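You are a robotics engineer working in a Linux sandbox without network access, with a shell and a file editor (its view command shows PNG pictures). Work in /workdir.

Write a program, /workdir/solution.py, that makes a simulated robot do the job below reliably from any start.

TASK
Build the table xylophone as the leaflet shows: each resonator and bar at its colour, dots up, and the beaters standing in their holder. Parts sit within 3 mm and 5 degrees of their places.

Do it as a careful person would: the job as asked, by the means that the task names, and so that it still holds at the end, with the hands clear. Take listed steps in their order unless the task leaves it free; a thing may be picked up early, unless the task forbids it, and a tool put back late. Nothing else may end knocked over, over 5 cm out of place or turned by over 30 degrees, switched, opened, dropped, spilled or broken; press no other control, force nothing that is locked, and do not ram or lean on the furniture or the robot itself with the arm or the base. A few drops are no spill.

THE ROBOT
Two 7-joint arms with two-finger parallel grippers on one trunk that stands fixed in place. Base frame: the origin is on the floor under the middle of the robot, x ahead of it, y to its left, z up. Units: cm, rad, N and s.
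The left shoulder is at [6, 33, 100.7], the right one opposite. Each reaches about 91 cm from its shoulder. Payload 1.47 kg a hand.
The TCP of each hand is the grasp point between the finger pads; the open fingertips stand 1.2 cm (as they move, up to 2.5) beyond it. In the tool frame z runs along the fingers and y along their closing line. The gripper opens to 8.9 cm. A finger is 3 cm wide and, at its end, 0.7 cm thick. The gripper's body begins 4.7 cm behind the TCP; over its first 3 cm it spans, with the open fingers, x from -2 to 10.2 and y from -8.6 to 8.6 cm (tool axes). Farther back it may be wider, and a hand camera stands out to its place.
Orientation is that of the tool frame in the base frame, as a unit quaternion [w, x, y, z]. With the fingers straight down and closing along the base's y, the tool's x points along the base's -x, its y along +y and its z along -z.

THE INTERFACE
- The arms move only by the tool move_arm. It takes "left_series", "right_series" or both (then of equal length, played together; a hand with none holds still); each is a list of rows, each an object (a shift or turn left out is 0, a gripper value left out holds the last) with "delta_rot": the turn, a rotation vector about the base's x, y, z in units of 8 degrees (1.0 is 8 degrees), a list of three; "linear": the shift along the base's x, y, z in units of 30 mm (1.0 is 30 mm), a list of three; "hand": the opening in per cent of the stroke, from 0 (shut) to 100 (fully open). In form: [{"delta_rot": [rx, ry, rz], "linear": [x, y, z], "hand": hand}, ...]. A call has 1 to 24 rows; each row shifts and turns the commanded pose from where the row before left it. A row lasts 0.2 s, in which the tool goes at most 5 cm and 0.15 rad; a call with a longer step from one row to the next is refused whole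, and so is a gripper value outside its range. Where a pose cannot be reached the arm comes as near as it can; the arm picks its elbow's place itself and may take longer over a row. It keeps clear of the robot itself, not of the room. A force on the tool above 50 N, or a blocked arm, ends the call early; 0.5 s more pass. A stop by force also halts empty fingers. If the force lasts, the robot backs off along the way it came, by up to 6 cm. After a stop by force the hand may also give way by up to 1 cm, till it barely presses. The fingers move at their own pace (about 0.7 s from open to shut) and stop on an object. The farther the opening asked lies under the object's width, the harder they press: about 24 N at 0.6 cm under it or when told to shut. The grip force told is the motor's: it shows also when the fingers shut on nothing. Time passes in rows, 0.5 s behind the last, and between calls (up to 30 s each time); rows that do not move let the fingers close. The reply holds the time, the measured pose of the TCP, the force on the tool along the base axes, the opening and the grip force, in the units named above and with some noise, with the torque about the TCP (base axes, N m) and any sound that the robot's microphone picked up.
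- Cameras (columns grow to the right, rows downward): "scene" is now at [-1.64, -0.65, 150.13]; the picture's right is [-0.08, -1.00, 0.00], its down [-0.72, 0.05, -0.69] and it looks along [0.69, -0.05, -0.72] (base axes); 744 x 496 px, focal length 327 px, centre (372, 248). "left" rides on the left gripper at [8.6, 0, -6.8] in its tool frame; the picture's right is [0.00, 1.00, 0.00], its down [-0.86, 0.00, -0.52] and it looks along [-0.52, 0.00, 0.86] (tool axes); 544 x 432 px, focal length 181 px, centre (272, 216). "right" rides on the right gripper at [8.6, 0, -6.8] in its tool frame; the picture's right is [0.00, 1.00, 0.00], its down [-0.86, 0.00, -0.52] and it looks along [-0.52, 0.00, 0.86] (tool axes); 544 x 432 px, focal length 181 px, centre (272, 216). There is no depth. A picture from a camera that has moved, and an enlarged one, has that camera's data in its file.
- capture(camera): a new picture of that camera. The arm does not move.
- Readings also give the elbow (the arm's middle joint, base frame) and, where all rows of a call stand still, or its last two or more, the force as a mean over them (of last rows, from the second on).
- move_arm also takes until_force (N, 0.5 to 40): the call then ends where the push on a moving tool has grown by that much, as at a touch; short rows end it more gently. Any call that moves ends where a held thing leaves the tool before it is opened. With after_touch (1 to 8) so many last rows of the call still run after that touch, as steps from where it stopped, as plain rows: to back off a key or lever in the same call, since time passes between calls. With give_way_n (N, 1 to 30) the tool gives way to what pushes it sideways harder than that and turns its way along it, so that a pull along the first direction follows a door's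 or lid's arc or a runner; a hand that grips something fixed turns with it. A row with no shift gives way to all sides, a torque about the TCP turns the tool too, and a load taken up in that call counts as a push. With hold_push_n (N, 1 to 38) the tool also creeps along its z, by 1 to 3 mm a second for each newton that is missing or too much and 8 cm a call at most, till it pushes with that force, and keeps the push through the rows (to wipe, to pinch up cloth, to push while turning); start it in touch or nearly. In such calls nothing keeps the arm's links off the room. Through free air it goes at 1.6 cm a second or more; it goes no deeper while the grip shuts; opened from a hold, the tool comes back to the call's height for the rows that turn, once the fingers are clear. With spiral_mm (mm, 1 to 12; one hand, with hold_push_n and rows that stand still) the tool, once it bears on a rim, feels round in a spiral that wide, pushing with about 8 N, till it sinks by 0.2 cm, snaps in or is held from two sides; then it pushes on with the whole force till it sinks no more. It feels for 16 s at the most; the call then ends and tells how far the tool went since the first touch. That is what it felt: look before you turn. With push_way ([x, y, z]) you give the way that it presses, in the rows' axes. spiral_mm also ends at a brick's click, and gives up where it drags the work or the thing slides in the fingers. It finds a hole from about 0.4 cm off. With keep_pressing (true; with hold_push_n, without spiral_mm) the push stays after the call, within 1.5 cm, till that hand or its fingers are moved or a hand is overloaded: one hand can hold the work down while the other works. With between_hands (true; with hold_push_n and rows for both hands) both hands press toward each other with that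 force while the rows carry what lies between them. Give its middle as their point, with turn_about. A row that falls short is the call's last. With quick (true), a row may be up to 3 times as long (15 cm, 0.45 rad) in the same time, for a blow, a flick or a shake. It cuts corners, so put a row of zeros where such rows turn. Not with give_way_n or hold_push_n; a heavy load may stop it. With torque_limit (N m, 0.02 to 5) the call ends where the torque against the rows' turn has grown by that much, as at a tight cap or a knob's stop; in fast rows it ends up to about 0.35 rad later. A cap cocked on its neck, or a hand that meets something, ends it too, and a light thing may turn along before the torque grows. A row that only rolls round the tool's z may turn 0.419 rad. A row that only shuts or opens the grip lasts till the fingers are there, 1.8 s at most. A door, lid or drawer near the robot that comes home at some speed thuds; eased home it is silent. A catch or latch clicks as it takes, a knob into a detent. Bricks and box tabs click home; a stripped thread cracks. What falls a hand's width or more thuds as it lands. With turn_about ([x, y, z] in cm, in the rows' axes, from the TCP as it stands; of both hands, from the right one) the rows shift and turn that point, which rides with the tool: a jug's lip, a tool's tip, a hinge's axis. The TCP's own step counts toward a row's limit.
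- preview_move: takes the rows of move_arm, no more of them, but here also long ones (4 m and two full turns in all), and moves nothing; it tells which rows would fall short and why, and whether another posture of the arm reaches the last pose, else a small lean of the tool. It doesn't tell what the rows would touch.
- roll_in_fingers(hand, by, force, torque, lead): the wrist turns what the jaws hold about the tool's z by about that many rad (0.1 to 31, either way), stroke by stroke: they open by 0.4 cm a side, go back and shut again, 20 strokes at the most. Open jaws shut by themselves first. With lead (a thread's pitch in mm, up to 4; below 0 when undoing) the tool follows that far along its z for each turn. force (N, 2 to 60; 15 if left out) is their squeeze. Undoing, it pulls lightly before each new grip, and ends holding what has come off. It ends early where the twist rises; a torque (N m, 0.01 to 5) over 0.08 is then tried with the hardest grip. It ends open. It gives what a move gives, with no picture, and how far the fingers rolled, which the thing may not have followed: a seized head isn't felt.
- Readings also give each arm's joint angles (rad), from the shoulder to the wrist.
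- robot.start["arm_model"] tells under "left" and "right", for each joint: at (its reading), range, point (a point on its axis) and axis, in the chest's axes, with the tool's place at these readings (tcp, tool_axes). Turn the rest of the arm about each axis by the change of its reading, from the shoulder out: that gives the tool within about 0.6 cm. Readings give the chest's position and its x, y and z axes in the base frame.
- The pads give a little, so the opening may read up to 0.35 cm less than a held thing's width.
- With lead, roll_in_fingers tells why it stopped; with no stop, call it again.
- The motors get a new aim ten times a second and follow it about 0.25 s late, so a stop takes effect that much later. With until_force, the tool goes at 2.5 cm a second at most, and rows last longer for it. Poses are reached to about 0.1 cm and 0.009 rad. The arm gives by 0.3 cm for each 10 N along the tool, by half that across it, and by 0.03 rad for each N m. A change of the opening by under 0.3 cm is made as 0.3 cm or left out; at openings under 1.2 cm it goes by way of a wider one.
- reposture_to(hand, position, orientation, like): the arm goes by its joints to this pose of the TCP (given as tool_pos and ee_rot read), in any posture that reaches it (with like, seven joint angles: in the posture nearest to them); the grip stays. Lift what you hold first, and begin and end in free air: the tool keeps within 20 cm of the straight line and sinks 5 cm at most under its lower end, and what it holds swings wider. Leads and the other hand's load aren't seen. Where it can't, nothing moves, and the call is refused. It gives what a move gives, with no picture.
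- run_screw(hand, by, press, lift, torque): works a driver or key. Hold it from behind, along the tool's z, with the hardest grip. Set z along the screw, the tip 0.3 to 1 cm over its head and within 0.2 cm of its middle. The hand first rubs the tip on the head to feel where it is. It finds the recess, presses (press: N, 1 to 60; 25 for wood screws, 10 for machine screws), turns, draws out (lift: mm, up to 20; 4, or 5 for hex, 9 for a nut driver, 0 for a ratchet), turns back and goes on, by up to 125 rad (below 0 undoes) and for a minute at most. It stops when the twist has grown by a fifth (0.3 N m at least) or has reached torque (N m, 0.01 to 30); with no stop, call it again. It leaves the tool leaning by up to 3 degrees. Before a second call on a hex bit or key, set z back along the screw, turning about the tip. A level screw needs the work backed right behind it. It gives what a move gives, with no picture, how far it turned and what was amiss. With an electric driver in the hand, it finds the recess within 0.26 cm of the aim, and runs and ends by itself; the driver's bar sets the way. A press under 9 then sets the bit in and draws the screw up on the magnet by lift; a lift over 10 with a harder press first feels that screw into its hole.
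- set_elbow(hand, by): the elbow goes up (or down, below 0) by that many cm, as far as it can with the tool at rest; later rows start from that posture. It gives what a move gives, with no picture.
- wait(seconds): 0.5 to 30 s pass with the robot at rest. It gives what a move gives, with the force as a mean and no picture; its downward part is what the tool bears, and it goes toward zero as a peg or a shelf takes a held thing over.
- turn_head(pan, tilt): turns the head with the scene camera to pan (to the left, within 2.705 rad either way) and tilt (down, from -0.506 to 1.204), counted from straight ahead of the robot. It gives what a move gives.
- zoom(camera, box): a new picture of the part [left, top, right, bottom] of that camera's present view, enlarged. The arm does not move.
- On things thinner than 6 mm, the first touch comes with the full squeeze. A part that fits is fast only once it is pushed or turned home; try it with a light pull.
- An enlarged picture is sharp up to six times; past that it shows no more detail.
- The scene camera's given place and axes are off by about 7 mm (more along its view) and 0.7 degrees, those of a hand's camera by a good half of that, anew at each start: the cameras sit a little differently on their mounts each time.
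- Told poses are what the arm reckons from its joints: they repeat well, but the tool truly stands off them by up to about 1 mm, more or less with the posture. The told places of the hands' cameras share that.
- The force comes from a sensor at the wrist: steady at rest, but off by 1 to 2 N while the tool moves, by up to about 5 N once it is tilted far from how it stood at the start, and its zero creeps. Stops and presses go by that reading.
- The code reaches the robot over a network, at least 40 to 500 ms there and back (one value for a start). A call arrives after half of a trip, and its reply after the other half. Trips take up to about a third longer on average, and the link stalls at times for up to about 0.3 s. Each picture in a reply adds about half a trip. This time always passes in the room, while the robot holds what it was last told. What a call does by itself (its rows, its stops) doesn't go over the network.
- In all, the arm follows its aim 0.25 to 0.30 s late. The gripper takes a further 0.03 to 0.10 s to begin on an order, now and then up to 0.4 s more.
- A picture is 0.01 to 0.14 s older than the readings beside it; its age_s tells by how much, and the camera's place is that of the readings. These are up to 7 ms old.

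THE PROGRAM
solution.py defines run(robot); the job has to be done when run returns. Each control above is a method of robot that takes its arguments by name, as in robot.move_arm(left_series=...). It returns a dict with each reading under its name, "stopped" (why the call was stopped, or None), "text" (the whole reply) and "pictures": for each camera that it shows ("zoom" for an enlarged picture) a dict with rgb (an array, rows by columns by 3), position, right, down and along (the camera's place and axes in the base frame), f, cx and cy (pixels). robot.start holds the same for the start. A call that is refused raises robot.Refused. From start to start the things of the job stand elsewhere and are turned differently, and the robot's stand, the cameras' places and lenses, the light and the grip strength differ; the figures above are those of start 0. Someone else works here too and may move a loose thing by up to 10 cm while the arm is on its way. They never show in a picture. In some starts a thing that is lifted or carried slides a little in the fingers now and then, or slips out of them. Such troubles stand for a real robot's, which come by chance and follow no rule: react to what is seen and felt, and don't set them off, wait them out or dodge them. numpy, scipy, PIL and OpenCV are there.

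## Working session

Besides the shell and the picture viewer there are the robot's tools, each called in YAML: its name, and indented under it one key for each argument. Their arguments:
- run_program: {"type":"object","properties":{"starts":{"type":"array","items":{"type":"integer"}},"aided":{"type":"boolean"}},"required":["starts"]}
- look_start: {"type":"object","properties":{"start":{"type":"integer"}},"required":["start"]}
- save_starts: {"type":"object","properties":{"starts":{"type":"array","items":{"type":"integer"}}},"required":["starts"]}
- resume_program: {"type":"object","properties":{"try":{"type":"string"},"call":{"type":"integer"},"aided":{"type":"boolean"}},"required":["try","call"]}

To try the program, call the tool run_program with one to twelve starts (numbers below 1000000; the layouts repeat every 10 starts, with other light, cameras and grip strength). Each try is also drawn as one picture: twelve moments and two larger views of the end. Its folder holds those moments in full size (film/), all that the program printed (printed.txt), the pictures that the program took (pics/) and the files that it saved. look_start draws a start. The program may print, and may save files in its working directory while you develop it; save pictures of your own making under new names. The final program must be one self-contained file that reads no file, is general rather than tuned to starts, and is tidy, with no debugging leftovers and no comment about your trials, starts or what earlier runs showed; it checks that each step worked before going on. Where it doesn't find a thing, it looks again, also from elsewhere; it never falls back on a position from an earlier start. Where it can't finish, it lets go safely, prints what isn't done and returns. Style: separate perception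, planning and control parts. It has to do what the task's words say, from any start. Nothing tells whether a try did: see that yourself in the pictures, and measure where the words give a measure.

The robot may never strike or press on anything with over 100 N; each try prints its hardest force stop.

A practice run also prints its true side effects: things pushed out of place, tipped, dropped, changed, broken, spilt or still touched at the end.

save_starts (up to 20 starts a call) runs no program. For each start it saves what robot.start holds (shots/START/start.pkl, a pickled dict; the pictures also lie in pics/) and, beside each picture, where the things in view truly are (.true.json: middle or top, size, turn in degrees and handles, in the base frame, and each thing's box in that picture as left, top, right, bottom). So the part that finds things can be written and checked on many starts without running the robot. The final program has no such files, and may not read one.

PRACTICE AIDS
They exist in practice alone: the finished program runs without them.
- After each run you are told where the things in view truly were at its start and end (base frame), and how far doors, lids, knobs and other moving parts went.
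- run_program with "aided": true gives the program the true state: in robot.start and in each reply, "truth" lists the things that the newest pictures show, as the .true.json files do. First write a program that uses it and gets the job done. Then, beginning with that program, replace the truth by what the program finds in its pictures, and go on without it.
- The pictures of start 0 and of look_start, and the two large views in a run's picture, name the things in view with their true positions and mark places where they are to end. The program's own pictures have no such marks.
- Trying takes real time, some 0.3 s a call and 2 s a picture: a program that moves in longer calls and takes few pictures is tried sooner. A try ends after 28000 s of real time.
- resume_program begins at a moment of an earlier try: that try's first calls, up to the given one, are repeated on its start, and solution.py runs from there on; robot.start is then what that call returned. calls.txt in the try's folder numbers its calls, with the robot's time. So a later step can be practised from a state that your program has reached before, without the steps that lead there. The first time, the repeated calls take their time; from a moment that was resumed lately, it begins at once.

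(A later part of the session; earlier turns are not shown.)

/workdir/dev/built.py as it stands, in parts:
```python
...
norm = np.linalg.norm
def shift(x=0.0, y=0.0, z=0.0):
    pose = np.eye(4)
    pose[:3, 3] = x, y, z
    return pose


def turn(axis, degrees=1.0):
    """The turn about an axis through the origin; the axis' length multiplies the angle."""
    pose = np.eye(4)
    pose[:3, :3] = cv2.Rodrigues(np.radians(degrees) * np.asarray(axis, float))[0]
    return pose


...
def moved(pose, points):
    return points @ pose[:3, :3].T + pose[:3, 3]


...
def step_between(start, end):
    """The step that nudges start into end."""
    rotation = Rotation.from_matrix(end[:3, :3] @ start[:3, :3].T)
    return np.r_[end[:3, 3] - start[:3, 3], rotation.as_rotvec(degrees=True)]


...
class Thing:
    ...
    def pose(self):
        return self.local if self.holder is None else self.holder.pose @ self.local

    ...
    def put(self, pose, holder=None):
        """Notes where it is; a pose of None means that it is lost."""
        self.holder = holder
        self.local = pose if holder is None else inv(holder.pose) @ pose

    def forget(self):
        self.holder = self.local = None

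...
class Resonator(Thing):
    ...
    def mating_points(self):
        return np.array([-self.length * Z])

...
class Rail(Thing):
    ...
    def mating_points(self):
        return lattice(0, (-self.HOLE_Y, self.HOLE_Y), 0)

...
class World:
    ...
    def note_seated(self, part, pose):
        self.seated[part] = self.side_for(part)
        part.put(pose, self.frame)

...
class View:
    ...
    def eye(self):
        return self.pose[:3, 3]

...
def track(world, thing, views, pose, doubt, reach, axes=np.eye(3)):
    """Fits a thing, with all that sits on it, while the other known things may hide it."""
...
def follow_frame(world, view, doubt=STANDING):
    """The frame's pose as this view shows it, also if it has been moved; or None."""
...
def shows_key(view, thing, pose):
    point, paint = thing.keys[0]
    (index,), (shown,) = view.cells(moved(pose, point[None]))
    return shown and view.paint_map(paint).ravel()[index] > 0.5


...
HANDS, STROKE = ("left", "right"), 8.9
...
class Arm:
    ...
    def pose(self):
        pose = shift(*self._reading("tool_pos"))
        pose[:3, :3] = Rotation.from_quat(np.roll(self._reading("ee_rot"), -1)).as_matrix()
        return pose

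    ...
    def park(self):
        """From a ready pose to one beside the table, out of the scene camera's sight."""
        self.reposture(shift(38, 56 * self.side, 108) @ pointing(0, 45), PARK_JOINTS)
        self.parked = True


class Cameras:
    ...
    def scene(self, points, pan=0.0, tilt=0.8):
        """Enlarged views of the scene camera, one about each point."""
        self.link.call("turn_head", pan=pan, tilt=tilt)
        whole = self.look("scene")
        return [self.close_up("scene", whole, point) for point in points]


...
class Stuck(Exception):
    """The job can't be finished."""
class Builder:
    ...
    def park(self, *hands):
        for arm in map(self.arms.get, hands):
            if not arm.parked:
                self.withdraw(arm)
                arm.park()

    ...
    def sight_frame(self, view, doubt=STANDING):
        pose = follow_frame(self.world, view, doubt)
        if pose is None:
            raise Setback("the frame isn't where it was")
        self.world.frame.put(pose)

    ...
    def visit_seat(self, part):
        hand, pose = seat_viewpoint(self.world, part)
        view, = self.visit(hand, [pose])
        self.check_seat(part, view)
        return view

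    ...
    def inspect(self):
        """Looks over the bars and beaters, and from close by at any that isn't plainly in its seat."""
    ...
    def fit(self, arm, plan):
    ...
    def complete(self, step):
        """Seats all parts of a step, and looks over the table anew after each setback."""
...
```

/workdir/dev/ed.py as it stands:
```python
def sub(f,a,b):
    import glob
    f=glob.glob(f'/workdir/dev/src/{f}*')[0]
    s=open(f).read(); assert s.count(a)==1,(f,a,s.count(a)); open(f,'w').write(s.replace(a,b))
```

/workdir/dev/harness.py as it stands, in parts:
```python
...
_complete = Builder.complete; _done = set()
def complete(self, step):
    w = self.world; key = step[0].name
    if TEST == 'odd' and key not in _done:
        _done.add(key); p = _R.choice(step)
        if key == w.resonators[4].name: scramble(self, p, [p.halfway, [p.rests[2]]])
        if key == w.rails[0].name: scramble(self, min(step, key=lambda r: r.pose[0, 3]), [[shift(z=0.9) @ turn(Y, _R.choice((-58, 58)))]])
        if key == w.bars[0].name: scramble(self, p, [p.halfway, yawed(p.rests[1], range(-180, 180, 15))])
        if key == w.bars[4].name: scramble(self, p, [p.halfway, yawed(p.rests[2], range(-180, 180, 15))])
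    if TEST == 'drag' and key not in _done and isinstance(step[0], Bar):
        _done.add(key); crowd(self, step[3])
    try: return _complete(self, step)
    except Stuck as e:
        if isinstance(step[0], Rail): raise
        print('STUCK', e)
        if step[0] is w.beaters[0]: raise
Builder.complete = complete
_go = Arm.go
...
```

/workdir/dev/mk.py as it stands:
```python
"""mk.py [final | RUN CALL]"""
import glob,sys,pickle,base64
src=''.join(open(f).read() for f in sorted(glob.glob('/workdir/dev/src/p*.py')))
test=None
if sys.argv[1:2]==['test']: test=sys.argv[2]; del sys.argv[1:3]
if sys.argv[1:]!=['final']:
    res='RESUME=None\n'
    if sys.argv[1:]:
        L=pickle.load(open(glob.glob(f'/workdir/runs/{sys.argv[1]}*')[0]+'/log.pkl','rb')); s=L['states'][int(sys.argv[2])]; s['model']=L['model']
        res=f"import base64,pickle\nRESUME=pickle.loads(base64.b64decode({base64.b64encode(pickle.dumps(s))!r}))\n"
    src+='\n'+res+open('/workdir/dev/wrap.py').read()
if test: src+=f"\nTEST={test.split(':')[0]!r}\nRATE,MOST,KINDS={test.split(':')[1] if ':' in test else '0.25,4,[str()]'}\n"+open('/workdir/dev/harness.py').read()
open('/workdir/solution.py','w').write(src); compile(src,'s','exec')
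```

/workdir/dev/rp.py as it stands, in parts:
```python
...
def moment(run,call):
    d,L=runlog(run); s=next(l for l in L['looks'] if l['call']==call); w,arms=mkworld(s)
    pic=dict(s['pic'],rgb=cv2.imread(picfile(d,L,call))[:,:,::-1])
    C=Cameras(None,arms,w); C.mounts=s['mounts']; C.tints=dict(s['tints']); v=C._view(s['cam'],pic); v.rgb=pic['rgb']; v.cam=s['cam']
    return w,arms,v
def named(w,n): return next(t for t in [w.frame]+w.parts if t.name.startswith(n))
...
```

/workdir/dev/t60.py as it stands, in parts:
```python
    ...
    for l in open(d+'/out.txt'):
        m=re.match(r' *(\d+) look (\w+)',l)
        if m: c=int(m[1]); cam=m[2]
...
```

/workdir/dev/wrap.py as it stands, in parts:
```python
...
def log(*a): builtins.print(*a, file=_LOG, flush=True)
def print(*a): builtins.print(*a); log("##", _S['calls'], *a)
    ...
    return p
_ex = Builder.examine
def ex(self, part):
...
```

```bash
cd /workdir/dev; cat src/p4*
```

```text
# ======================================================================================
# Planning
# ======================================================================================

HANDS, STROKE = ("left", "right"), 8.9
READY_X, READY_HEIGHT, USUAL_TABLE_HEIGHT = 60.0, 32.0, 75.0


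def pointing(azimuth, pitch):
    """The tool pitched forward from straight down, its camera on top and its fingers level."""
    return turn(Z, azimuth) @ turn(Y, -pitch) @ turn(X, 180)


def above(tool, height):
    """The tool drawn up by a height, along the faces of its finger pads."""
    way = Z - tool[2, 1] * tool[:3, 1]
    return shift(*way * height / way[2]) @ tool


class Chain:
    """The kinematics of one arm. Like the robot, it follows a path with the least joint motion."""

    LONGEST_STRETCH, TOOL_LENGTH, WRIST_OFFSET = 63.6, 24.7, 7.6

    def __init__(self, model, chest):
        self.axes, self.points = unit(np.array(model["axis"], float)), np.array(model["point"]) + chest
        self.zero, self.limits = np.array(model["at"]), np.array(model["range"])
        self.tool = shift(*np.add(model["tcp"], chest))
        self.tool[:3, :3] = Rotation.from_matrix(np.transpose(model["tool_axes"])).as_matrix()
        self.shoulder = self.points[0]

    def forward(self, joints):
        """The tool's pose, and each joint's axis and a point on it."""
        rotation, offset, axes, points = np.eye(3), np.zeros(3), [], []
        for axis, point, angle in zip(self.axes, self.points, joints - self.zero):
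            axes.append(rotation @ axis)
            points.append(rotation @ point + offset)
            rotation = rotation @ cv2.Rodrigues(axis * angle)[0]
            offset = points[-1] - rotation @ point
        pose = shift(*offset)
        pose[:3, :3] = rotation
        return pose @ self.tool, np.array(axes), np.array(points)

    def solve(self, joints, target, rounds):
        """Joints near the given ones that reach the target, with the points of the arm; or None."""
        for _ in range(rounds):
            pose, axes, points = self.forward(joints)
            error = np.r_[target[:3, 3] - pose[:3, 3], 25 * cv2.Rodrigues(target[:3, :3] @ pose[:3, :3].T)[0].ravel()]
            if norm(error) < 0.05:
                return joints, points
            jacobian = np.c_[np.cross(axes, pose[:3, 3] - points), 25 * axes].T
            step = jacobian.T @ np.linalg.solve(jacobian @ jacobian.T + 0.3 * np.eye(6), error)
            joints = joints + step * min(1, 0.5 / np.abs(step).max())
        return None

    def strain(self, poses):
        """How uncomfortable each pose of the tool is; infinite where it is of no use."""
        reach, fingers = poses[..., :3, 3] - self.shoulder, poses[..., :3, 2]
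        along = (reach * fingers).sum(axis=-1)
        across = norm(reach - along[..., None] * fingers, axis=-1)
        stretch = np.hypot(along - self.TOOL_LENGTH, across - self.WRIST_OFFSET)
        slant = norm(fingers[..., :2], axis=-1) - (fingers[..., :2] * unit(reach[..., :2])).sum(axis=-1)
        roll = np.abs(poses[..., 2, 1])
        usable = (stretch < self.LONGEST_STRETCH) & (slant < 1.0) & (fingers[..., 2] < -0.3) & (roll < 0.45)
        return np.where(usable, np.maximum(stretch - 59, 0) ** 2 / 25 + 1.5 * slant + roll, np.inf)

    def postures(self, pose):
        """Some postures with the elbow up that reach the pose."""
        found = []
        wrists = ((0, 0.5), (0, -0.5), (1.2, 0.6), (-1.2, 0.6))
        for (swing, elbow), (roll, bend) in product(((0.3, 0), (0.7, -0.7), (-0.1, 0.7), (-1.0, 1.2)), wrists):
            seed = np.array([swing, 0.6, elbow, 1.6, roll, bend, -roll])
            relative = inv(self.forward(seed)[0]) @ pose
            seed[6] += np.arctan2(relative[1, 0] - relative[0, 1], relative[0, 0] + relative[1, 1]) * self._roll_sign()
            solved = self.solve(seed, pose, 30)
            if solved:
                joints = np.where(self.limits[:, 1] > np.pi, solved[0], (solved[0] + np.pi) % (2 * np.pi) - np.pi)
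                if all(np.abs(joints - other).max() > 0.25 for other in found):
                    found.append(joints)
        return found

    def _roll_sign(self):
        return np.sign(self.axes[6] @ self.tool[:3, 2])

    def follow(self, joints, poses, obstacles):
        """How awkward it is to follow the poses from these joints, and the joints at each; or None."""
        track, arms = [], []
        for pose in poses:
            solved = self.solve(joints, pose, 8)
            if not solved or np.abs(solved[0] - joints).max() > 0.6:
                return None
            joints, points = solved
            if np.minimum(joints - self.limits[:, 0], self.limits[:, 1] - joints).min() < 0.12:
                return None
            track.append(joints)
            arms.append(points)
        track, arms = np.array(track), np.array(arms)
        elbows, wrists = arms[:, 3], arms[:, 4]
        forearms = np.concatenate([wrists + share * (elbows - wrists) for share in (0, 0.2, 0.5, 1)])
        room = obstacles.distance(forearms, 12).min() - 6.5
        inward = (np.sign(self.shoulder[1]) * (self.shoulder[1] - elbows[:, 1])).max()
        if room < 0 or inward > 22 or track[:, 5].min() < -1.3:
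            return None
        margin = np.minimum(track - self.limits[:, 0], self.limits[:, 1] - track).min()
        steps = np.abs(np.diff(track, axis=0, prepend=track[:1]))
        bend = np.hypot(track[:, 1], track[:, 5]).min()
        cost = (np.exp(-margin / 0.25) + np.exp(-bend / 0.2) + 0.5 * np.exp(-room / 1.5)
                + 2 * steps.max() + 0.03 * steps.sum()
                + 0.03 * max(inward - 5, 0) + 0.03 * max(self.shoulder[2] - elbows[:, 2].min(), 0))
        return cost, track

    def posture_for(self, waypoints, obstacles):
        """The best joints at the first waypoint for following them all; or None.

        Small differences grow where the upper arm passes upright, so the postures beside it must do too.
        """
        poses = poses_along(waypoints, 3.0, 6.0)
        backwards = [self.follow(joints, poses[::-1], obstacles) for joints in self.postures(poses[-1])]
        starts = [track[-1] for _, track in filter(None, backwards)] + self.postures(poses[0])
        forwards = [self.follow(joints, poses, obstacles) for joints in starts]
        swivel = np.array([0.15, 0, -0.15, 0, 0, 0, 0])
        for _, track in sorted(filter(None, forwards), key=lambda option: option[0]):
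            if all(self.follow(track[0] + side * swivel, poses, obstacles) for side in (-1, 1)):
                return track[0]
        return None


# The tool's pose in the part's frame, the part's width there, and the openings worth trying.
Grasp = namedtuple("Grasp", "pose width openings cost")


def grasp_at(corner, pitch, width, plays, cost, rest=np.eye(4)):
    """The grasp that puts the lowest corner of the fingers at a point, while the part is in the given pose."""
    pose = shift(*corner) @ pointing(0, pitch) @ shift(np.copysign(1.5, pitch), 0, -finger_tip(width))
    return Grasp(inv(rest) @ pose, width, [round(min(width + play, STROKE), 1) for play in plays], cost)


def resonator_grasps(part):
    """By the collar when it stands or lies, by the tube when it is overturned, or by both its ends."""
    width, plays = 2 * part.RADIUS, (1.5, 0.9, 0.45)
    standing = [grasp_at(((pitch - 45) / 100, 0, -1.2), pitch, width, plays, abs(pitch - 50) / 50)
                for pitch in (50, 58, 42, 34, 26, 66)]
    lying = [grasp_at((pitch / 30 - 1.5 + 0.65 * way, 0, 0.8), pitch, width, plays, 0.5 + abs(pitch - 50) / 100,
                      turn(Z, 90 - 90 * way) @ part.rests[1])
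             for way, pitches in ((1, (55, 45, 20, 0)), (-1, (40, 20, 0))) for pitch in pitches]
    overturned = [grasp_at((x, 0, part.length - 2.2), pitch, 2 * part.TUBE, (2.2, 1.5), 0.5, part.rests[2])
                  for x, pitch in ((-0.5, 58), (-0.3, 65), (1.1, -20), (1.0, -30))]
    endwise = [grasp_at((-1.5, part.length / 2, -depth), 0, part.length, (1.5, 0.7), 1.5 - depth, turn(X, 90))
               for depth in (0.6, 0.0)]
    return standing + lying + overturned + endwise


def rail_grasps(part):
    """By two neighbouring pins, whether these point up, towards the hand or away from it."""
    ways = [(0.4, part.FELT + 0.3, pitch, abs(pitch - 58) / 20, np.eye(4)) for pitch in (58, 52, 63)]
    ways += [(x, 0.22, pitch, 2.0, turn(Z, yaw) @ part.rests[1])
             for x, pitch, yaw in ((-2.6, 65, 0), (-2.8, 59, 0), (2.2, 0, 180), (2.2, 4, 180))]
    width = part.PIN_SPACING + 2 * part.PIN
    return [grasp_at((x, pins * part.PIN_SPACING, z), pitch, width, (1.6, 0.8), cost + 2 * abs(pins), rest)
            for x, z, pitch, cost, rest in ways for pins in (0, -1, 1)]


def bar_grasps(part):
    """Across it, with the hand over any of its four long faces."""
    flat, on_edge = (2 * part.HALF_WIDTH, (1.3, 0.8, 0.36)), (part.THICKNESS, (2.0, 1.3, 0.8))
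    return [grasp_at((-back, 0, -0.2), pitch, *(on_edge if roll % 180 else flat), abs(pitch - 56) / 25 + back ** 2 / 25,
                     turn(X, roll) @ shift(z=part.THICKNESS / 2))
            for roll in (0, 90, 180, 270) for pitch in (56, 62, 66, 48, 38, 25)
            for back in np.arange(0, min(part.half_length - 1.5, 8), 1.5)]


def beater_grasps(part):
    """By the stick, with the fingertips as low as the things about it allow."""
    rest = part.rests[0]
    return [grasp_at((down, 0, floor), pitch, 2 * part.STICK, (2.4, 1.6, 0.9),
                     abs(pitch - 42) / 40 + abs(down - 8) / 15 + 2 * (floor - 0.2), rest)
            for pitch in (42, 52, 30) for down in (8.0, 5.5, 3.2) for floor in (0.2, 0.4, 0.58, 0.76)]


GRASPS = {Resonator: resonator_grasps, Rail: rail_grasps, Bar: bar_grasps, Beater: beater_grasps}


@lru_cache(maxsize=None)
def hand_skin(width):
    fingers, rest = gripper(width)
    return (np.concatenate([skin(solid, 0.6) for solid in fingers]),
            np.concatenate([skin(solid, 1.7) for solid in rest]))


def hand_room(obstacles, pose, width):
    """The hand's distance from the obstacles beyond the least that is allowed."""
    fingers, rest = hand_skin(round(width, 1))
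    room = obstacles.distance(moved(pose, fingers), 2.5).min() + 0.03
    return room if room < 0 else min(room, obstacles.distance(moved(pose, rest), 3.0).min() - 0.35)


def is_free(obstacles, waypoints, spacing, width, room, load=None, load_room=0.0):
    """Whether the hand, and the points of its load, keep their room all along the way."""
    return all(hand_room(obstacles, pose, width) > room
               and (load is None or obstacles.distance(moved(pose, load), 2).min() > load_room)
               for pose in poses_along(waypoints, spacing, 6.0)[1:])


def route(obstacles, start, end, width, lifts, load=None):
    """The lowest free way up, across and down, as waypoints; or None.

    lifts are the least at both ends. Where something overhangs the start, the way leads back first.
    """
    off, over = above(start, lifts[0]), above(end, lifts[1])
    if not (is_free(obstacles, [start, off], 1.2, width, 0) and is_free(obstacles, [end, over], 1.2, width, 0)):
        return None
    for way in ([off], [off, shift(-5) @ off]):
        for height in np.arange(min(off[2, 3], over[2, 3]), 122, 1.5):
            first, last = (above(pose, max(0, height - pose[2, 3])) for pose in (way[-1], over))
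            if is_free(obstacles, [first, last], 2.0, width, 1.0, load, 1.4):
                if all(is_free(obstacles, leg, 1.2, width, 0, load, -0.15) for leg in (way + [first], [over, last])):
                    return [start] + way * (len(way) > 1) + [first, last, end]
                break
    return None


def release_for(obstacles, pose, grasp, drop):
    """The least height above a pose, with the opening, at which the hand can let go; or None."""
    for height in np.arange(0.1, drop + 0.01, 0.3):
        for opening in grasp.openings:
            room = hand_room(obstacles, above(pose, height), opening)
            if room > (0 if opening == grasp.openings[-1] else 0.25):
                return height, opening, room
    return None


def ready_above(pose, table_height):
    """A pose high above and short of everything, in which the arm may change its posture."""
    return shift(min(READY_X - pose[0, 3], 0), 0, table_height + READY_HEIGHT - pose[2, 3]) @ pose


def way_out(world, pose, width):
    """Waypoints that take an empty hand from a pose to a ready pose."""
    obstacles, ready = world.obstacles(), ready_above(pose, world.table_height)
    routes = (route(obstacles, pose @ shift(z=-back), ready, width, (3.0, 0)) for back in (0, 4, 8))
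    return next(filter(None, routes), [above(pose, 12), ready])


def viewpoints(frame_pose, side):
    """Two quite different poses from which a hand (side 1: the left) sees the whole frame."""
    x, y, z = frame_pose[:3, 3]
    return [shift(x - 9, y + 14 * side, z + 15) @ pointing(-35 * side, 40),
            shift(x - 8, y + 3 * side, z + 13) @ pointing(-20 * side, 45) @ turn(Z, -45 * side)]


def search_poses(table_height, side):
    """Poses from which a hand (side 1: the left) sees its half of the table, also behind things."""
    return [shift(x, y * side, table_height + 24) @ pointing(azimuth * side, pitch)
            for x, y, azimuth, pitch in ((58, 8, -10, 35), (62, 40, 0, 40), (76, 34, -10, 55))]


def seat_viewpoint(world, part):
    """The nearer hand, and a pose from which it sees a part's seat."""
    x, y, _ = world.seat(part)[:3, 3]
    back = 14 if isinstance(part, Beater) else 8
    return HANDS[int(y < 0)], shift(x - back, y, world.table_height + 25) @ pointing(0, 50)


def stray_viewpoints(world, point):
    """The nearer hand, and two poses from which it sees a point from different sides."""
    spot = shift(np.clip(point[0], 56, 85), point[1], world.table_height + 26)
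    return HANDS[int(point[1] < 0)], [spot @ turn(Z, azimuth) @ shift(-18) @ pointing(0, 50) for azimuth in (-40, 40)]


def lookout(world, part, hover, eye):
    """The tool's pose from which to aim: for a beater, one that shows its tip clear of other wood."""
    if isinstance(part, Beater):
        others, tip = Solids(world.solids([part], 0.6)), moved(part.local, part.mating_points())
        for offset in sorted(lattice(0, np.arange(-7, 1), (0, 2, 4)), key=norm):
            pose = shift(*offset) @ hover
            if not others.hide(moved(pose, eye), moved(pose, 3 * tip - 2 * eye))[0]:
                return pose
    return hover


def next_offset(misses):
    """The sideways offset from the aim that is likeliest to find the seat, after those that missed it."""
    offsets = lattice(np.linspace(-0.5, 0.5, 21), np.linspace(-0.5, 0.5, 21), 0)
    odds = np.exp(-norm(offsets, axis=1) / 0.15)
    for miss in misses:
        odds *= 1 - 0.85 * np.exp(-(norm((offsets - miss)[:, :2], axis=1) / 0.11) ** 2)
    return offsets[odds.argmax()]


# approach: from the ready pose to where the hand looks at the part; carry: from the grasp to the release.
Plan = namedtuple("Plan", "cost hand part grasp opening joints approach carry spot dragged", defaults=[False])
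Option = namedtuple("Option", "cost pose opening")


class Planner:
    """Plans the moves of one part while all the others stay where they are."""

    def __init__(self, world, chains, part, failed=(), ahead=False):
        self.world, self.chains, self.part = world, chains, part
        self.failed = [(plan.hand, plan.carry[0], plan.carry[-1]) for plan in failed if plan.part is part]
        self.obstacles, self.grasps = world.obstacles([part], ahead), GRASPS[type(part)](part)
        self.points = np.concatenate([skin(solid, 1.0) for solid in part.solids])
        twists = np.array([turn(Z, twist) for twist in part.twists])
        self.tools = twists @ np.array([grasp.pose for grasp in self.grasps])[:, None]
        self.known = {}

    def _pick(self, tool, grasp):
        for opening in grasp.openings:
            room = hand_room(self.obstacles, tool, opening)
            if room > 0.12:
                return Option(0.7 * np.exp(-room / 0.3) + 0.3 * np.exp(grasp.width - opening), tool, opening)
        return None

    def _place(self, tool, grasp, drop):
        release = release_for(self.obstacles, tool, grasp, drop)
        if not release:
            return None
        height, opening, room = release
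        return Option(0.25 * height + 0.3 * np.exp(-room / 0.3), above(tool, height), opening)

    def _options(self, hand, index, pose, drop=None):
        """The few most comfortable ways to take the part at a pose or, given a drop, to leave it."""
        key = hand, index, pose.tobytes(), drop
            tools, grasp = pose @ self.tools[index], self.grasps[index]
            strains, self.known[key] = self.chains[hand].strain(tools), []
            for strain, tool in sorted(zip(strains, tools), key=lambda pair: pair[0]):
                if strain == np.inf or len(self.known[key]) == 5:
                    break
                option = self._pick(tool, grasp) if drop is None else self._place(tool, grasp, drop)
                if option:
                    self.known[key].append(option._replace(cost=option.cost + strain))

    def _strains(self, pose):
        """For each hand and grasp, the least strain of holding the part in a pose."""
        return np.array([self.chains[hand].strain(pose @ self.tools).min(axis=1) for hand in HANDS])

    def _bounds(self, start, goal):
        """For each hand and grasp, a lower bound on the cost of a transfer from reach alone."""
        return [grasp.cost for grasp in self.grasps] + self._strains(start) + self._strains(goal)

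    def _pick_costs(self):
        """For each hand and grasp, the least cost of taking the part where it lies."""
        def least(hand, index):
            return min((option.cost for option in self._options(hand, index, self.part.pose)), default=np.inf)

        return np.array([[grasp.cost + least(hand, index) for index, grasp in enumerate(self.grasps)]
                         for hand in HANDS])

    def _pairings(self, start, goal, drop, limit):
        """The ways to take the part at the start and let it go at the goal, cheapest first."""
        bounds, found = self._bounds(start, goal), []
        for bound, (side, index) in sorted(zip(bounds.ravel(), np.ndindex(bounds.shape))) + [(limit, (0, 0))]:
            found.sort(key=lambda pairing: pairing[0])
            while found and found[0][0] < min(bound + 0.6, limit):
                yield found.pop(0)
            if bound >= limit:
                return
            hand, grasp = HANDS[side], self.grasps[index]
            for pick in self._options(hand, index, start):
                for place in self._options(hand, index, goal, drop):
                    swing = gap_between(pick.pose, place.pose)[1]
                    found.append((grasp.cost + pick.cost + place.cost + swing / 300, hand, grasp, pick, place))

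    def _way_in(self, hand, start, carry, opening):
        """The posture and the approach for a carry that begins with the part at the start; or None."""
        lift = max(9.0, moved(start, self.points)[:, 2].max() + 6.0 - carry[0][2, 3])
        approach = route(self.obstacles, ready_above(carry[0], self.world.table_height), carry[0], opening, (0, lift))
        joints = approach and self.chains[hand].posture_for(approach + carry[1:], self.obstacles)
        return None if joints is None else (joints, approach[:-1] + [above(carry[0], lift)])

    def transfer(self, start, spot=None, limit=10.0):
        """A plan that takes the part from the start to its seat, or to a spot on the table; or None."""
        part, tried = self.part, []
        goal, entry, drop = (self.world.seat(part), part.entry, part.drop) if spot is None else (spot, 0.0, 0.15)
        for cost, hand, grasp, pick, place in self._pairings(start, goal, drop, limit):
            if any(hand == other and gap_between(pick.pose, a)[1] + gap_between(place.pose, b)[1] < 15
                   and gap_between(pick.pose, a)[0] < 1 for other, a, b in tried + self.failed):
                continue
            tried.append((hand, pick.pose, place.pose))
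            load = moved(inv(grasp.pose), self.points)
            carry = route(self.obstacles, pick.pose, place.pose, grasp.width, (2.0, entry + 1.5), load)
            if carry and (way_in := self._way_in(hand, start, carry, pick.opening)):
                return Plan(cost, hand, part, grasp, pick.opening, *way_in, carry, spot)
            if len(tried) > 14:
                break
        return None

    def spots(self, area):
        """Resting poses within the area (a polygon), each with the room that it has about it."""
        shape = np.concatenate([skin(solid, 2.5) for solid in self.part.solids])
        places = lattice(np.arange(50, 80, 2.5), np.arange(-42, 43, 6), self.world.table_height)
        others, found = Solids(self.world.solids([self.part])), []
        for place, lay in product(places, self.part.halfway if self.part.overturned() else self.part.lays):
            spot = shift(*place - moved(lay, shape).mean(axis=0) * (1, 1, 0)) @ lay
            points = moved(spot, shape)
            ends = points[np.r_[points[:, :2].argmin(axis=0), points[:, :2].argmax(axis=0)], :2]
            inside = min(cv2.pointPolygonTest(area, tuple(end), True) for end in ends)
            if inside > -0.5:
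                found.append((spot, others.distance(points, min(inside + 2.5, 5.0)).min()))
        return [(spot, room) for spot, room in found if room > 2.0]

    def by_way_of_table(self, area, limit, onward=None):
        """A plan that lays the part on a spot from which this or an onward planner gets it to its seat; or None."""
        start, seat, onward, picks = self.part.pose, self.world.seat(self.part), onward or self, self._pick_costs()
        ranked = [((picks + self._strains(spot)).min() + min(self._bounds(spot, seat).min(), 20) + 3 / room, spot)
                  for spot, room in self.spots(area) if gap_between(spot, start) > (1.0, 0)]
        for bound, spot in sorted(ranked, key=lambda option: option[0])[:20]:
            if bound < np.inf and (self.part.overturned() or onward.transfer(spot, limit=limit)):
                if plan := self.transfer(start, spot, limit):
                    return plan
        return None

    def aside(self, area, crowd):
        """A plan that lays the part on a roomy spot, well away from a crowd of solids; or None."""
        start, picks = self.part.pose, self._pick_costs()
        ranked = [((picks + self._strains(spot)).min() + 6 / room, spot) for spot, room in self.spots(area)
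                  if crowd.distance(moved(spot, self.points), 8.0).min() > 7.0]
        ranked.sort(key=lambda option: option[0])
        plans = (self.transfer(start, spot) for bound, spot in ranked[:10] if bound < np.inf)
        return next(filter(None, plans), None)

    def _slides(self, area):
        """The shifts along the table that give the part clearly more room, the best first."""
        start, others, found = self.part.pose, Solids(self.world.solids([self.part])), []

        def room_and_depth(offset):
            middle = moved(start, self.part.middle) + offset
            return (others.distance(moved(start, self.points) + offset, 2.5).min(),
                    min(cv2.pointPolygonTest(area, tuple(middle[:2]), True), 4.0))

        first_room, first_depth = room_and_depth(0)
        for angle in heading(start[:3, 0]) + np.arange(0, 360, 15):
            for offset in np.outer(np.arange(1, 21), turn(Z, angle)[:3, 0]):
                room, depth = room_and_depth(offset)
                if room < min(first_room, 0.3) - 0.1 or depth < first_depth - 3:
                    break
                found.append((0.06 * norm(offset) - room - 0.1 * depth, room, offset))
        return [offset for _, room, offset in sorted(found, key=lambda slide: slide[0]) if room > first_room + 0.5]

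    def drag(self, area):
        """A plan that draws a low part clear of its neighbours, with the shut fingers on its top; or None."""
        part, middle = self.part, moved(self.part.pose, self.part.middle)
        points, everything = moved(part.pose, self.points), self.world.obstacles()
        top = points[norm((points - middle)[:, :2], axis=1) < 1.2, 2].max()
        slides = self._slides(area)[:6] if top < self.world.table_height + 3.8 else []
        tools = [shift(*middle[:2], top) @ turn(Z, azimuth) @ grasp_at((0, 0, 0), pitch, 0, (), 0).pose
                 for azimuth in range(-90, 91, 15) for pitch in (50, 35, 62)]
        tools = [tool for tool in tools if hand_room(everything, above(tool, 0.4), 0) > 0.1]
        for offset in slides:
            strokes = [np.array([tool, shift(*offset) @ tool]) for tool in tools]
            options = [(self.chains[hand].strain(stroke).sum(), hand, list(stroke))
                       for hand in HANDS for stroke in strokes]
            for cost, hand, stroke in sorted(options, key=lambda option: option[0])[:8]:
                clear = cost < np.inf and is_free(self.obstacles, stroke, 1.2, 0, 0)
                if clear and (way_in := self._way_in(hand, part.pose, stroke, 0)):
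                    grasp = Grasp(inv(part.pose) @ stroke[0], 0, [0], 0)
                    return Plan(cost, hand, part, grasp, 0, *way_in, stroke, shift(*offset) @ part.pose, dragged=True)
        return None


def plan_next(world, chains, parts, area, failed):
    """A plan that moves one of the parts, if need be in a way that has failed before, or else makes room."""
    plan = plan_move(world, chains, parts, area, failed)
    if failed and not plan:
        plan = plan_move(world, chains, parts, area, [])
    return plan or plan_room(world, chains, parts, area, failed)


def plan_move(world, chains, parts, area, failed):
    """A plan for one of the parts, or None: an easy way before an awkward one, straight before roundabout."""
    planners = [Planner(world, chains, part, failed) for part in parts]
    for planner in planners:
        troublesome = planner.part.leaning(world.table_height) or len(planner.failed) > 2
        if troublesome and (plan := planner.by_way_of_table(area, 10.0)):
            return plan
    for limit in (2.6, 10.0):
        for planner in planners:
            if plan := planner.transfer(planner.part.pose, limit=limit):
                return plan
        for planner in planners:
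            if plan := planner.by_way_of_table(area, limit + 0.6):
                return plan
    return None


def plan_ahead(world, chains, part, area):
    """A plan that moves a part which will be hard to get at once the bars overhang the table; or None."""
    now, later = Planner(world, chains, part), Planner(world, chains, part, ahead=True)
    if later.transfer(part.pose, limit=1.5):
        return None
    return now.by_way_of_table(area, 3.2, later) or now.by_way_of_table(area, 10.0, later)


def plan_room(world, chains, parts, area, failed):
    """A plan that drags one of the parts clear, or takes their nearest neighbour out of the way; or None."""
    for part in parts:
        failed_drags = sum(plan.dragged for plan in failed if plan.part is part)
        if failed_drags < 3 and (plan := Planner(world, chains, part).drag(area)):
            return plan
    crowd = Solids([solid for part in parts for solid in posed(part.pose, part.solids)])
    planners = [Planner(world, chains, other) for other in world.loose() if other not in parts]
    gaps = [crowd.distance(moved(planner.part.pose, planner.points), 6.0).min() for planner in planners]
    for gap, planner in sorted(zip(gaps, planners), key=lambda pair: pair[0]):
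        plan = gap < 6.0 and planner.aside(area, crowd)
        if plan:
            return plan
    return None
```

```bash
cd /workdir/dev; cat src/p5*
```

```text
# ======================================================================================
# Control
# ======================================================================================

ROW_CM, ROW_DEGREES, MOST_ROWS = 3.0, 8.0, 24
BRISK, CAREFUL, CREEPING = (3.5, 7.0), (1.5, 4.0), (0.2, 1.0)
PARK_JOINTS = (-0.13, -0.87, -0.6, 2.62, 0.05, 0.65, -0.73)


class Setback(Exception):
    """A step didn't work out, and has to be planned and tried anew."""


class Link:
    """Calls the robot and keeps its newest readings."""

    def __init__(self, robot):
        self.robot, self.readings = robot, dict(robot.start)

    def call(self, control, **arguments):
        try:
            reply = getattr(self.robot, control)(**arguments)
        except self.robot.Refused as refusal:
            raise Setback(f"{control} was refused: {refusal}") from None
        self.readings.update(reply)
        return reply


class Arm:
    """Moves one hand. Rows count from the commanded pose, which is kept as aim."""

    def __init__(self, link, hand):
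        self.link, self.hand, self.side = link, hand, 1 if hand == "left" else -1
        self.aim, self.parked = self.pose, False

    def _reading(self, name):
        return self.link.readings[f"{self.hand}_{name}"]

    @property
    def pose(self):
        pose = shift(*self._reading("tool_pos"))
        pose[:3, :3] = Rotation.from_quat(np.roll(self._reading("ee_rot"), -1)).as_matrix()
        return pose

    @property
    def width(self):
        return self._reading("width")

    def _play(self, rows, **options):
        self.parked = False
        return self.link.call("move_arm", **{f"{self.hand}_series": rows}, **options)["stopped"]

    def follow(self, waypoints, pace=BRISK, opening=None, **options):
        """Goes through the waypoints, resting at each; tells whether it got to the last."""
        poses = [self.aim]
        for waypoint in waypoints:
            if gap_between(poses[-1], waypoint) > (1e-3, 1e-3):
                poses += poses_along([poses[-1], waypoint], *pace)[1:] + [waypoint]
        steps = [step_between(start, end) for start, end in zip(poses, poses[1:])] or [np.zeros(6)]
        rows = [{"linear": list(step[:3] / ROW_CM), "delta_rot": list(step[3:] / ROW_DEGREES)} for step in steps]
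        if opening is not None:
            rows[0]["hand"] = min(100 * opening / STROKE, 100)
        for first in range(0, len(rows), MOST_ROWS):
            stopped = self._play(rows[first:first + MOST_ROWS], **options)
            self.aim = poses[min(first + MOST_ROWS, len(poses) - 1)]
            distance, angle = gap_between(self.pose, self.aim)
            if stopped or distance > 0.6 or angle > 2.5:
                self.aim = self.pose
                return False
        return True

    def go(self, waypoints, pace=BRISK, opening=None):
        if not self.follow(waypoints, pace, opening):
            raise Setback(f"the {self.hand} arm didn't get through: {self.link.readings['stopped'] or 'out of reach'}")

    def align(self, target, points, tolerance):
        """Goes to the target so that the given points (tool frame) end within a tolerance sideways."""
        self.go([target], CAREFUL)
        for _ in range(5):
            errors = (moved(target, points) - moved(self.pose, points))[:, :2]
            if norm(errors, axis=1).max() < tolerance:
                return
            step = np.r_[errors.mean(axis=0), 0, 0, 0, 0]
            if norm(errors - step[:2], axis=1).max() > tolerance / 2:
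                step[5] = step_between(self.pose, target)[5]
            self.go([nudged(self.aim, step)], CAREFUL)

    def lower(self, depth, force=5.0, pace=CREEPING):
        """Goes down by a depth or till it touches; gives the part of the depth that is left."""
        goal = above(self.pose, -depth)[2, 3]
        self.follow([above(self.aim, -depth)], pace, until_force=force)
        return self.pose[2, 3] - goal

    def wipe(self, offset, force):
        """Moves along the table while it presses down, and lifts off."""
        self.follow([shift(*offset) @ self.aim], (0.4, 1.0), hold_push_n=force, push_way=[0, 0, -1])
        self.follow([above(self.aim, 2.0)], CAREFUL)
        self.aim = self.pose

    def grip(self, opening):
        self._play([{"hand": float(np.clip(100 * opening / STROKE, 0, 100))}])

    def _swing(self, pose, **options):
        orientation = np.roll(Rotation.from_matrix(pose[:3, :3]).as_quat(), 1)
        self.link.call("reposture_to", hand=self.hand, position=pose[:3, 3].tolist(),
                       orientation=orientation.tolist(), **options)
        self.aim, self.parked = self.pose, False

    def reposture(self, pose, joints):
        """Goes to a pose in the posture of these joints, by a detour where the direct way is refused."""
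        halfway = nudged(self.pose, step_between(self.pose, pose) / 2)
        for detour in ([], [halfway], [pose], [raised(halfway, 8)]):
            with suppress(Setback):
                for stop in detour:
                    self._swing(stop)
                self._swing(pose, like=list(map(float, joints)))
                if gap_between(self.pose, pose)[0] < 2:
                    return
        raise Setback(f"the {self.hand} arm can't change its posture")

    def park(self):
        """From a ready pose to one beside the table, out of the scene camera's sight."""
        self.reposture(shift(38, 56 * self.side, 108) @ pointing(0, 45), PARK_JOINTS)
        self.parked = True


class Cameras:
    """Takes pictures and makes views of them, with what is known of each camera's faults."""

    def __init__(self, link, arms, world):
        self.link, self.arms, self.world = link, arms, world
        self.mounts, self.tints = dict.fromkeys(("scene", *HANDS), np.eye(4)), {}

    def _view(self, camera, picture):
        blockers = []
        if camera in self.arms:
            fingers, rest = gripper(round(self.arms[camera].width, 1))
            blockers = posed(self.arms[camera].pose, fingers + rest[:-1], 0.05)
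        view = View(picture, self.mounts[camera], blockers)
        tint = view.balance(self.world.table_height or USUAL_TABLE_HEIGHT, self.tints.get(camera))
        self.tints.setdefault(camera, tint)
        return view

    def look(self, camera):
        return self._view(camera, self.link.call("capture", camera=camera)["pictures"][camera])

    def close_up(self, camera, whole, point, magnify=3.0):
        """An enlarged view about a point of the camera's whole view."""
        size = whole.size / magnify
        corner = np.clip(whole.project(np.array(point, float))[0] - size / 2, 0, whole.size - size)
        reply = self.link.call("zoom", camera=camera, box=np.r_[corner, corner + size].tolist())
        return self._view(camera, reply["pictures"]["zoom"])

    def scene(self, points, pan=0.0, tilt=0.8):
        """Enlarged views of the scene camera, one about each point."""
        self.link.call("turn_head", pan=pan, tilt=tilt)
        whole = self.look("scene")
        return [self.close_up("scene", whole, point) for point in points]
```

```bash
cd /workdir/dev; cat > t62.py <<'EOF'
import glob,re,sys,numpy as np
rows=[]
for d in sorted(sum([glob.glob(f'/workdir/runs/{r}*') for r in sys.argv[1:]],[])):
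    L=open(d+'/out.txt').read().split('\n'); cur=None
    for i,l in enumerate(L):
        m=re.match(r'== \d+ cpu\d+ (\w+ bar) .* place \[ *([-\d.]+) +([-\d.]+) +([-\d.]+) *\]',l)
        if l.startswith('=='): cur=None; g=[]
        if m and 'STAGE' not in l: cur=(m[1],float(m[4]))
        if cur:
            m=re.match(r' *(\d+) t\d+ move . n\d+ \[ *([-\d.]+) +([-\d.]+) +([-\d.]+) *\].*F(\[.*?\]) G (stopped)?',l)
            if m and float(m[4])>85: g.append((int(m[1]),round(float(m[4])-cur[1],2),bool(m[6]),m[5]))
            m=re.match(r' +seated_pose \w+ bar .* s([\d.]+) n',l)
            if m and g: rows.append((d[-11:],cur[0],g,float(m[1]))); cur=None
print(len(rows),'retries',sum(len(r[2])>1 for r in rows),'stopped last',sum(r[2][-1][2] for r in rows))
for r in rows:
    if r[2][-1][1]>0.35 or len(r[2])>1: print(r[0],r[1],[(a,b) for a,b,c,f in r[2]],r[2][-1][3],r[3])
EOF
python3 t62.py 026 027 028 029 030 032 | cut -c1-170 | head -70
```

```text
339 retries 9 stopped last 1
026_start40 red bar [(295, 0.43)] [0.0, -0.4, 2.3] 0.96
026_start42 yellow bar [(404, 0.51)] [0.3, -0.3, -0.1] 0.97
026_start43 orange bar [(361, 0.38)] [-1.1, 0.3, 2.7] 0.83
026_start43 purple bar [(498, 0.46)] [-0.6, -0.9, -1.4] 0.97
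026_start44 purple bar [(438, 1.78), (443, 0.0)] [1.2, -0.9, 0.6] 0.97
026_start48 pink bar [(437, 1.73), (443, 0.02)] [-0.9, 0.8, -0.2] 0.94
027_start42 blue bar [(435, 2.17), (441, 0.33)] [0.4, -0.3, -0.2] 0.92
027_start43 orange bar [(382, 0.38)] [-1.2, 0.8, -0.6] 0.81
027_start43 green bar [(423, 0.41)] [-1.0, 0.4, -0.1] 0.93
027_start45 pink bar [(622, 1.86), (627, 1.92), (632, 1.93), (637, 0.26)] [-3.7, -2.9, -1.8] 0.94
028_start53 purple bar [(450, 1.79), (455, 0.05)] [0.1, 0.5, -0.4] 0.96
028_start53 pink bar [(501, 0.38)] [1.0, -5.3, 0.0] 0.93
028_start54 yellow bar [(346, 0.36)] [0.6, -0.7, 3.4] 0.98
028_start57 pink bar [(770, 1.64), (775, -0.07)] [1.1, -3.4, 0.4] 0.94
028_start59 orange bar [(509, 0.38)] [-0.2, 0.1, -1.7] 0.85
029_start60 red bar [(356, 0.46)] [0.2, -1.0, 1.9] 0.87
029_start62 orange bar [(324, 0.4)] [-0.2, 0.5, 1.8] 0.77
029_start63 pink bar [(516, 1.74), (525, -0.04)] [1.5, 1.0, 0.4] 0.94
030_start72 orange bar [(320, 0.56)] [0.9, -1.3, 0.3] 0.89
030_start72 teal bar [(378, 0.38)] [0.5, -1.1, -0.7] 0.97
030_start73 red bar [(309, 0.36)] [-0.7, -0.3, -1.0] 0.87
030_start73 pink bar [(454, 1.63), (460, -0.26)] [-0.3, -0.7, -0.7] 0.94
030_start75 orange bar [(323, 0.61)] [0.3, -1.0, 2.6] 0.92
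030_start79 blue bar [(408, 1.34)] [2.3, 0.3, -2.7] 0.59
032_start86 orange bar [(332, 0.52)] [0.2, 0.9, 3.2] 0.77
032_start86 teal bar [(403, 1.97), (408, 0.1)] [-0.1, 0.1, 0.0] 0.92
```

```bash
cd /workdir/dev; cp -r src src_v10; cat > e1.py <<'EOF'
from ed import sub
sub('p2','''    plays          the ways in which it can lean in its seat
''','''    plays          the ways in which it can lean in its seat
''')
sub('p2','''    least_cover    which share of its outline must show against the table
    """

    seated_doubt, seated_gap, hold, least_cover = (0.3, 0.3, 0.05, 0.2, 0.2, 2.0), 0.28, 0.8, 0.2
    plays = [np.eye(4)]
''','''    least_cover    which share of its outline must show against the table, and least_support in its seat
    """

    seated_doubt, seated_gap, hold = (0.3, 0.3, 0.05, 0.2, 0.2, 2.0), 0.28, 0.8
    least_cover, least_support, plays = 0.2, 0.42, [np.eye(4)]
''')
sub('p2','''    def named_pose(self, pose):
        """Of the poses''','''    def catches(self):
        """The ways in which it can hang above its seat, with one mating point engaged and another not."""
        return [shift(0, 0, lift) @ shift(*low) @ turn(np.cross(high - low, Z) / norm(high - low) ** 2,
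                                                       np.degrees(self.entry - lift)) @ shift(*-low)
                for low, high in permutations(self.mating_points(), 2) for lift in (0, self.entry / 3)]

    def named_pose(self, pose):
        """Of the poses''')
sub('p1','from itertools import product','from itertools import permutations, product')
sub('p2','''    held_doubt, least_cover = (0.3, 0.1, 0.2, 0.3, 1.5, 0.3), 0.58
''','''    held_doubt, hold, least_cover, least_support = (0.3, 0.1, 0.2, 0.3, 1.5, 0.3), 1.35, 0.58, 0.58
''')
sub('p3','''def seated_pose(world, part, view):''','''def caught_pose(world, part, view):
    """The part's pose if the view shows it caught with one end above its seat, else None."""
    seat, points = world.seat(part), part.mating_points()
    fits = [track(world, part, [view], seat @ catch, CAUGHT, 0.6) for catch in part.catches()]
    least = 1.4 * track(world, part, [view], seat, part.seated_doubt, 0.4).weight
    fits = [fit for fit in fits if fit.support > 0.7 and fit.weight > least
            and (moved(fit.pose, points) - moved(seat, points))[:, 2].max() > 0.6 * part.entry]
    return max(fits, key=lambda fit: fit.weight).pose if fits else None


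def seated_pose(world, part, view):''')
sub('p3','''    seen = fit.support > 0.42 and fit.count > 15 and (not isinstance(part, Beater) or shows_key(view, part, fit.pose))
    return fit.pose if seen and distance < part.seated_gap and angle < 3.5 else None''','''    seen = fit.support > part.least_support and fit.count > 15 and distance < part.seated_gap and angle < 3.5
    if isinstance(part, Beater):
        seen = seen and shows_key(view, part, fit.pose)
    return fit.pose if seen and caught_pose(world, part, view) is None else None''')
sub('p3','''# Doubts: of a part on the table or leaning, and of the frame, also as an uncalibrated camera sees it.
RESTING = (1.0, 1.0, 0.06, 0.15, 0.15, 5.0)
LEANING = (1.0, 1.0, 0.7, 8.0, 8.0, 8.0)
''','''# Doubts: of a part on the table, leaning or caught, and of the frame, also as an uncalibrated camera sees it.
RESTING = (1.0, 1.0, 0.06, 0.15, 0.15, 5.0)
LEANING = (1.0, 1.0, 0.7, 8.0, 8.0, 8.0)
CAUGHT = (0.4, 0.4, 0.4, 4.0, 4.0, 4.0)
''')
sub('p6','''        """Notes a part that the view shows in its seat, else counts it as lost; tells whether it is seated."""''','''        """Notes a part that the view shows in its seat or caught above it, else as lost; tells whether it is seated."""''')
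sub('p6','''            world.note_seated(part, pose)
        else:
            part.forget()
''','''            world.note_seated(part, pose)
        else:
            part.put(caught_pose(world, part, view))
''')
sub('p6','''        """Looks over the bars and beaters, and from close by at any that isn't plainly in its seat."""
        world = self.world
        self.park(*HANDS)
        view, = self.cameras.scene([world.frame.pose[:3, 3]])
        self.sight_frame(view)
        for part in [part for part in world.bars + world.beaters if seated_pose(world, part, view) is None]:
            del world.seated[part]
            part.forget()
            self.visit_seat(part)
''','''        """Looks over seated parts, and from close by at any that isn't plainly so; tells whether all are."""
        world = self.world
        self.park(*HANDS)
        view, = self.cameras.scene([world.frame.pose[:3, 3]])
        self.sight_frame(view)
        for part in [part for part in parts if seated_pose(world, part, view) is None]:
            del world.seated[part]
            part.forget()
            self.visit_seat(part)
        return all(part in world.seated for part in parts)
''')
sub('p6','def inspect(self):','def inspect(self, parts):')
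sub('p6','''        for _ in range(3):
            for step in (world.bars[:4], world.bars[4:], world.beaters):
                self.complete(step)
            self.inspect()
            if len(world.seated) == len(world.parts):
                return
''','''        self.finish(world.bars[:4], world.bars[4:])
        self.finish(world.bars, world.beaters)
''')
sub('p6','''    def clear_overhang(self):''','''    def finish(self, *steps):
        """Completes the steps and looks them over, till all their parts are seen to be seated."""
        for _ in range(3):
            for step in steps:
                self.complete(step)
            if self.inspect([part for step in steps for part in step]):
                return
        raise Stuck("parts keep leaving their seats")

    def clear_overhang(self):''')
EOF
PYTHONPATH=. python3 e1.py; awk 'length>120' src/p*; cat lib.py | head -20
cat > t63.py <<'EOF'
# seat checks with the built code
from rp import *
import re
n=0
for d in sorted(sum([glob.glob(f'/workdir/runs/{r}*') for r in sys.argv[1:]],[])):
    r=d.split('/')[-1]; c=None
    for l in open(d+'/out.txt'):
        m=re.match(r' *(\d+) look (\w+)',l)
        if m: c=int(m[1]); cam=m[2]
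        m=re.match(r' +seated_pose (\w+ bar|pin rail \d)',l)
        if m:
            try: w,a,v=moment(r,c)
            except Exception as e: continue
            p=follow_frame(w,v)
            if p is None: continue
            w.frame.put(p); t=named(w,m[1]); n+=1
            if seated_pose(w,t,v) is None:
                q=caught_pose(w,t,v); print(r,c,cam,m[1],l.split(']')[1].strip(),None if q is None else step_between(w.seat(t),q),flush=True)
print(n)
EOF
export OMP_NUM_THREADS=1; python3 mk.py; python3 -c "import rp"; (python3 t63.py 034 032 033 028 > /tmp/a.txt 2>&1 &) ; python3 t63.py 030 029 026; while pgrep -f "python3 t63" >/dev/null; do sleep 3; done; cat /tmp/a.txt
```

```text
import glob,sys,types
def load(n=9):
    src=''.join(open(f).read() for f in sorted(glob.glob('/workdir/dev/src/p*.py'))[:n])
    open('/workdir/dev/built.py','w').write(src)
    import importlib, built; importlib.reload(built); return built
030_start79 412 left blue bar s0.59 n87 [ 0.2   0.09  1.05 -3.07 10.55 -0.47]
501
033_start86 542 right pink bar s0.52 n64 [ 0.21  0.06  0.99  0.83 10.89 -1.94]
034_start71 473 right orange bar s0.49 n77 [ 0.19 -0.18  1.26  0.24 10.52  2.33]
034_start71 493 left yellow bar s0.60 n84 [ 0.15 -0.3   1.4  10.34  7.49  1.04]
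034_start71 495 left yellow bar s0.69 n112 [ 0.15 -0.28  1.41  9.51  7.61  1.04]
034_start71 515 left yellow bar s0.41 n57 [ 0.21 -0.29  1.12  8.8   6.64  1.22]
034_start71 553 right green bar s0.54 n87 [ 0.24 -0.11  1.17  0.65 10.65  1.92]
034_start71 596 left yellow bar s0.24 n25 None
034_start71 633 right teal bar s0.62 n76 [-0.26 -0.23  1.37 -0.02 -8.58 -2.65]
034_start71 1108 left blue bar s0.43 n52 None
034_start71 1110 left blue bar s0.42 n50 None
034_start71 1130 right blue bar s0.41 n47 None
034_start71 1189 right blue bar s0.40 n47 None
034_start71 1248 right blue bar s0.41 n47 None
034_start71 1307 right blue bar s0.29 n22 None
034_start71 1403 right blue bar s0.25 n22 None
034_start71 1477 scene orange bar s0.36 n36 None
034_start71 1477 scene yellow bar s0.25 n20 None
034_start71 1477 scene teal bar s0.25 n25 None
034_start71 1477 scene blue bar s0.49 n58 None
034_start71 1480 left orange bar s0.26 n26 None
034_start74 354 right green bar s0.66 n91 [ 0.24 -0.13  1.16  1.17 11.46  2.13]
034_start74 356 right green bar s0.65 n84 [ 0.23 -0.16  1.17  1.14 11.34  2.24]
034_start74 376 left green bar s0.55 n84 [ 0.26 -0.16  1.14  0.97 10.88  2.28]
034_start74 477 left purple bar s0.38 n54 [ 0.29  0.23  1.04 -2.29 11.25 -2.33]
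034_start74 479 left purple bar s0.45 n65 [ 0.3   0.24  0.98 -3.16 10.95 -2.28]
```

```bash
cd /workdir/dev; while pgrep -f "t63.py" >/dev/null; do sleep 3; done; tail -n +27 /tmp/a.txt; cat > e1.py <<'EOF'
from ed import sub
sub('p6','''            if self.inspect([part for step in steps for part in step]):
                return
        raise Stuck("parts keep leaving their seats")
''','''            try:
                if self.inspect([part for step in steps for part in step]):
                    return
            except Setback as setback:
                print(f"Trying again: {setback}.")
''')
EOF
PYTHONPATH=. python3 e1.py; python3 - <<'EOF'
s=open('/workdir/dev/harness.py').read()
s=s.replace("""    try: return _complete(self, step)
    except Stuck as e:
        if isinstance(step[0], Rail): raise
        print('STUCK', e)
        if step[0] is w.beaters[0]: raise
""","    return _complete(self, step)\n")
open('/workdir/dev/harness.py','w').write(s)
s=open('/workdir/dev/wrap.py').read()
s=s.replace("_ex = Builder.examine","""_cp = caught_pose
def caught_pose(world, part, view):
    p = _cp(world, part, view)
    if p is not None: log("-- caught", part.name, step_between(world.seat(part), p))
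    return p
_ex = Builder.examine""")
open('/workdir/dev/wrap.py','w').write(s)
EOF
python3 mk.py test "cock:0.3,4,['bar']"; awk 'length>120' src/p*
```

```text
034_start79 432 left purple bar s0.57 n84 [ -0.2    0.19   1.03  -0.48 -10.98   4.74]
034_start79 452 right purple bar s0.55 n74 [ -0.18   0.19   0.97   0.61 -10.98   4.87]
034_start79 532 right pink bar s0.61 n63 [ -0.25   0.19   1.09  -1.16 -12.89   4.1 ]
034_start79 587 scene pink bar s0.52 n67 [ -0.22   0.25   1.15  -6.61 -12.35   4.07]
034_start79 590 right pink bar s0.63 n89 [ -0.18   0.25   0.96   0.52 -10.93   4.58]
034_start79 610 right pink bar s0.61 n80 [ -0.19   0.25   1.04   0.76 -10.31   4.69]
034_start79 646 scene pink bar s0.57 n76 [ -0.22   0.22   1.13  -6.71 -12.47   3.98]
034_start86 428 right teal bar s0.66 n77 [-0.23 -0.17  1.28  1.04 -9.39 -2.36]
034_start86 451 left blue bar s0.47 n47 None
034_start86 453 left blue bar s0.43 n44 None
034_start86 473 right blue bar s0.37 n34 None
034_start86 581 scene teal bar s0.29 n28 None
034_start86 581 scene blue bar s0.23 n16 None
034_start86 581 scene purple bar s0.25 n15 None
034_start86 584 right teal bar s0.37 n32 None
307
```

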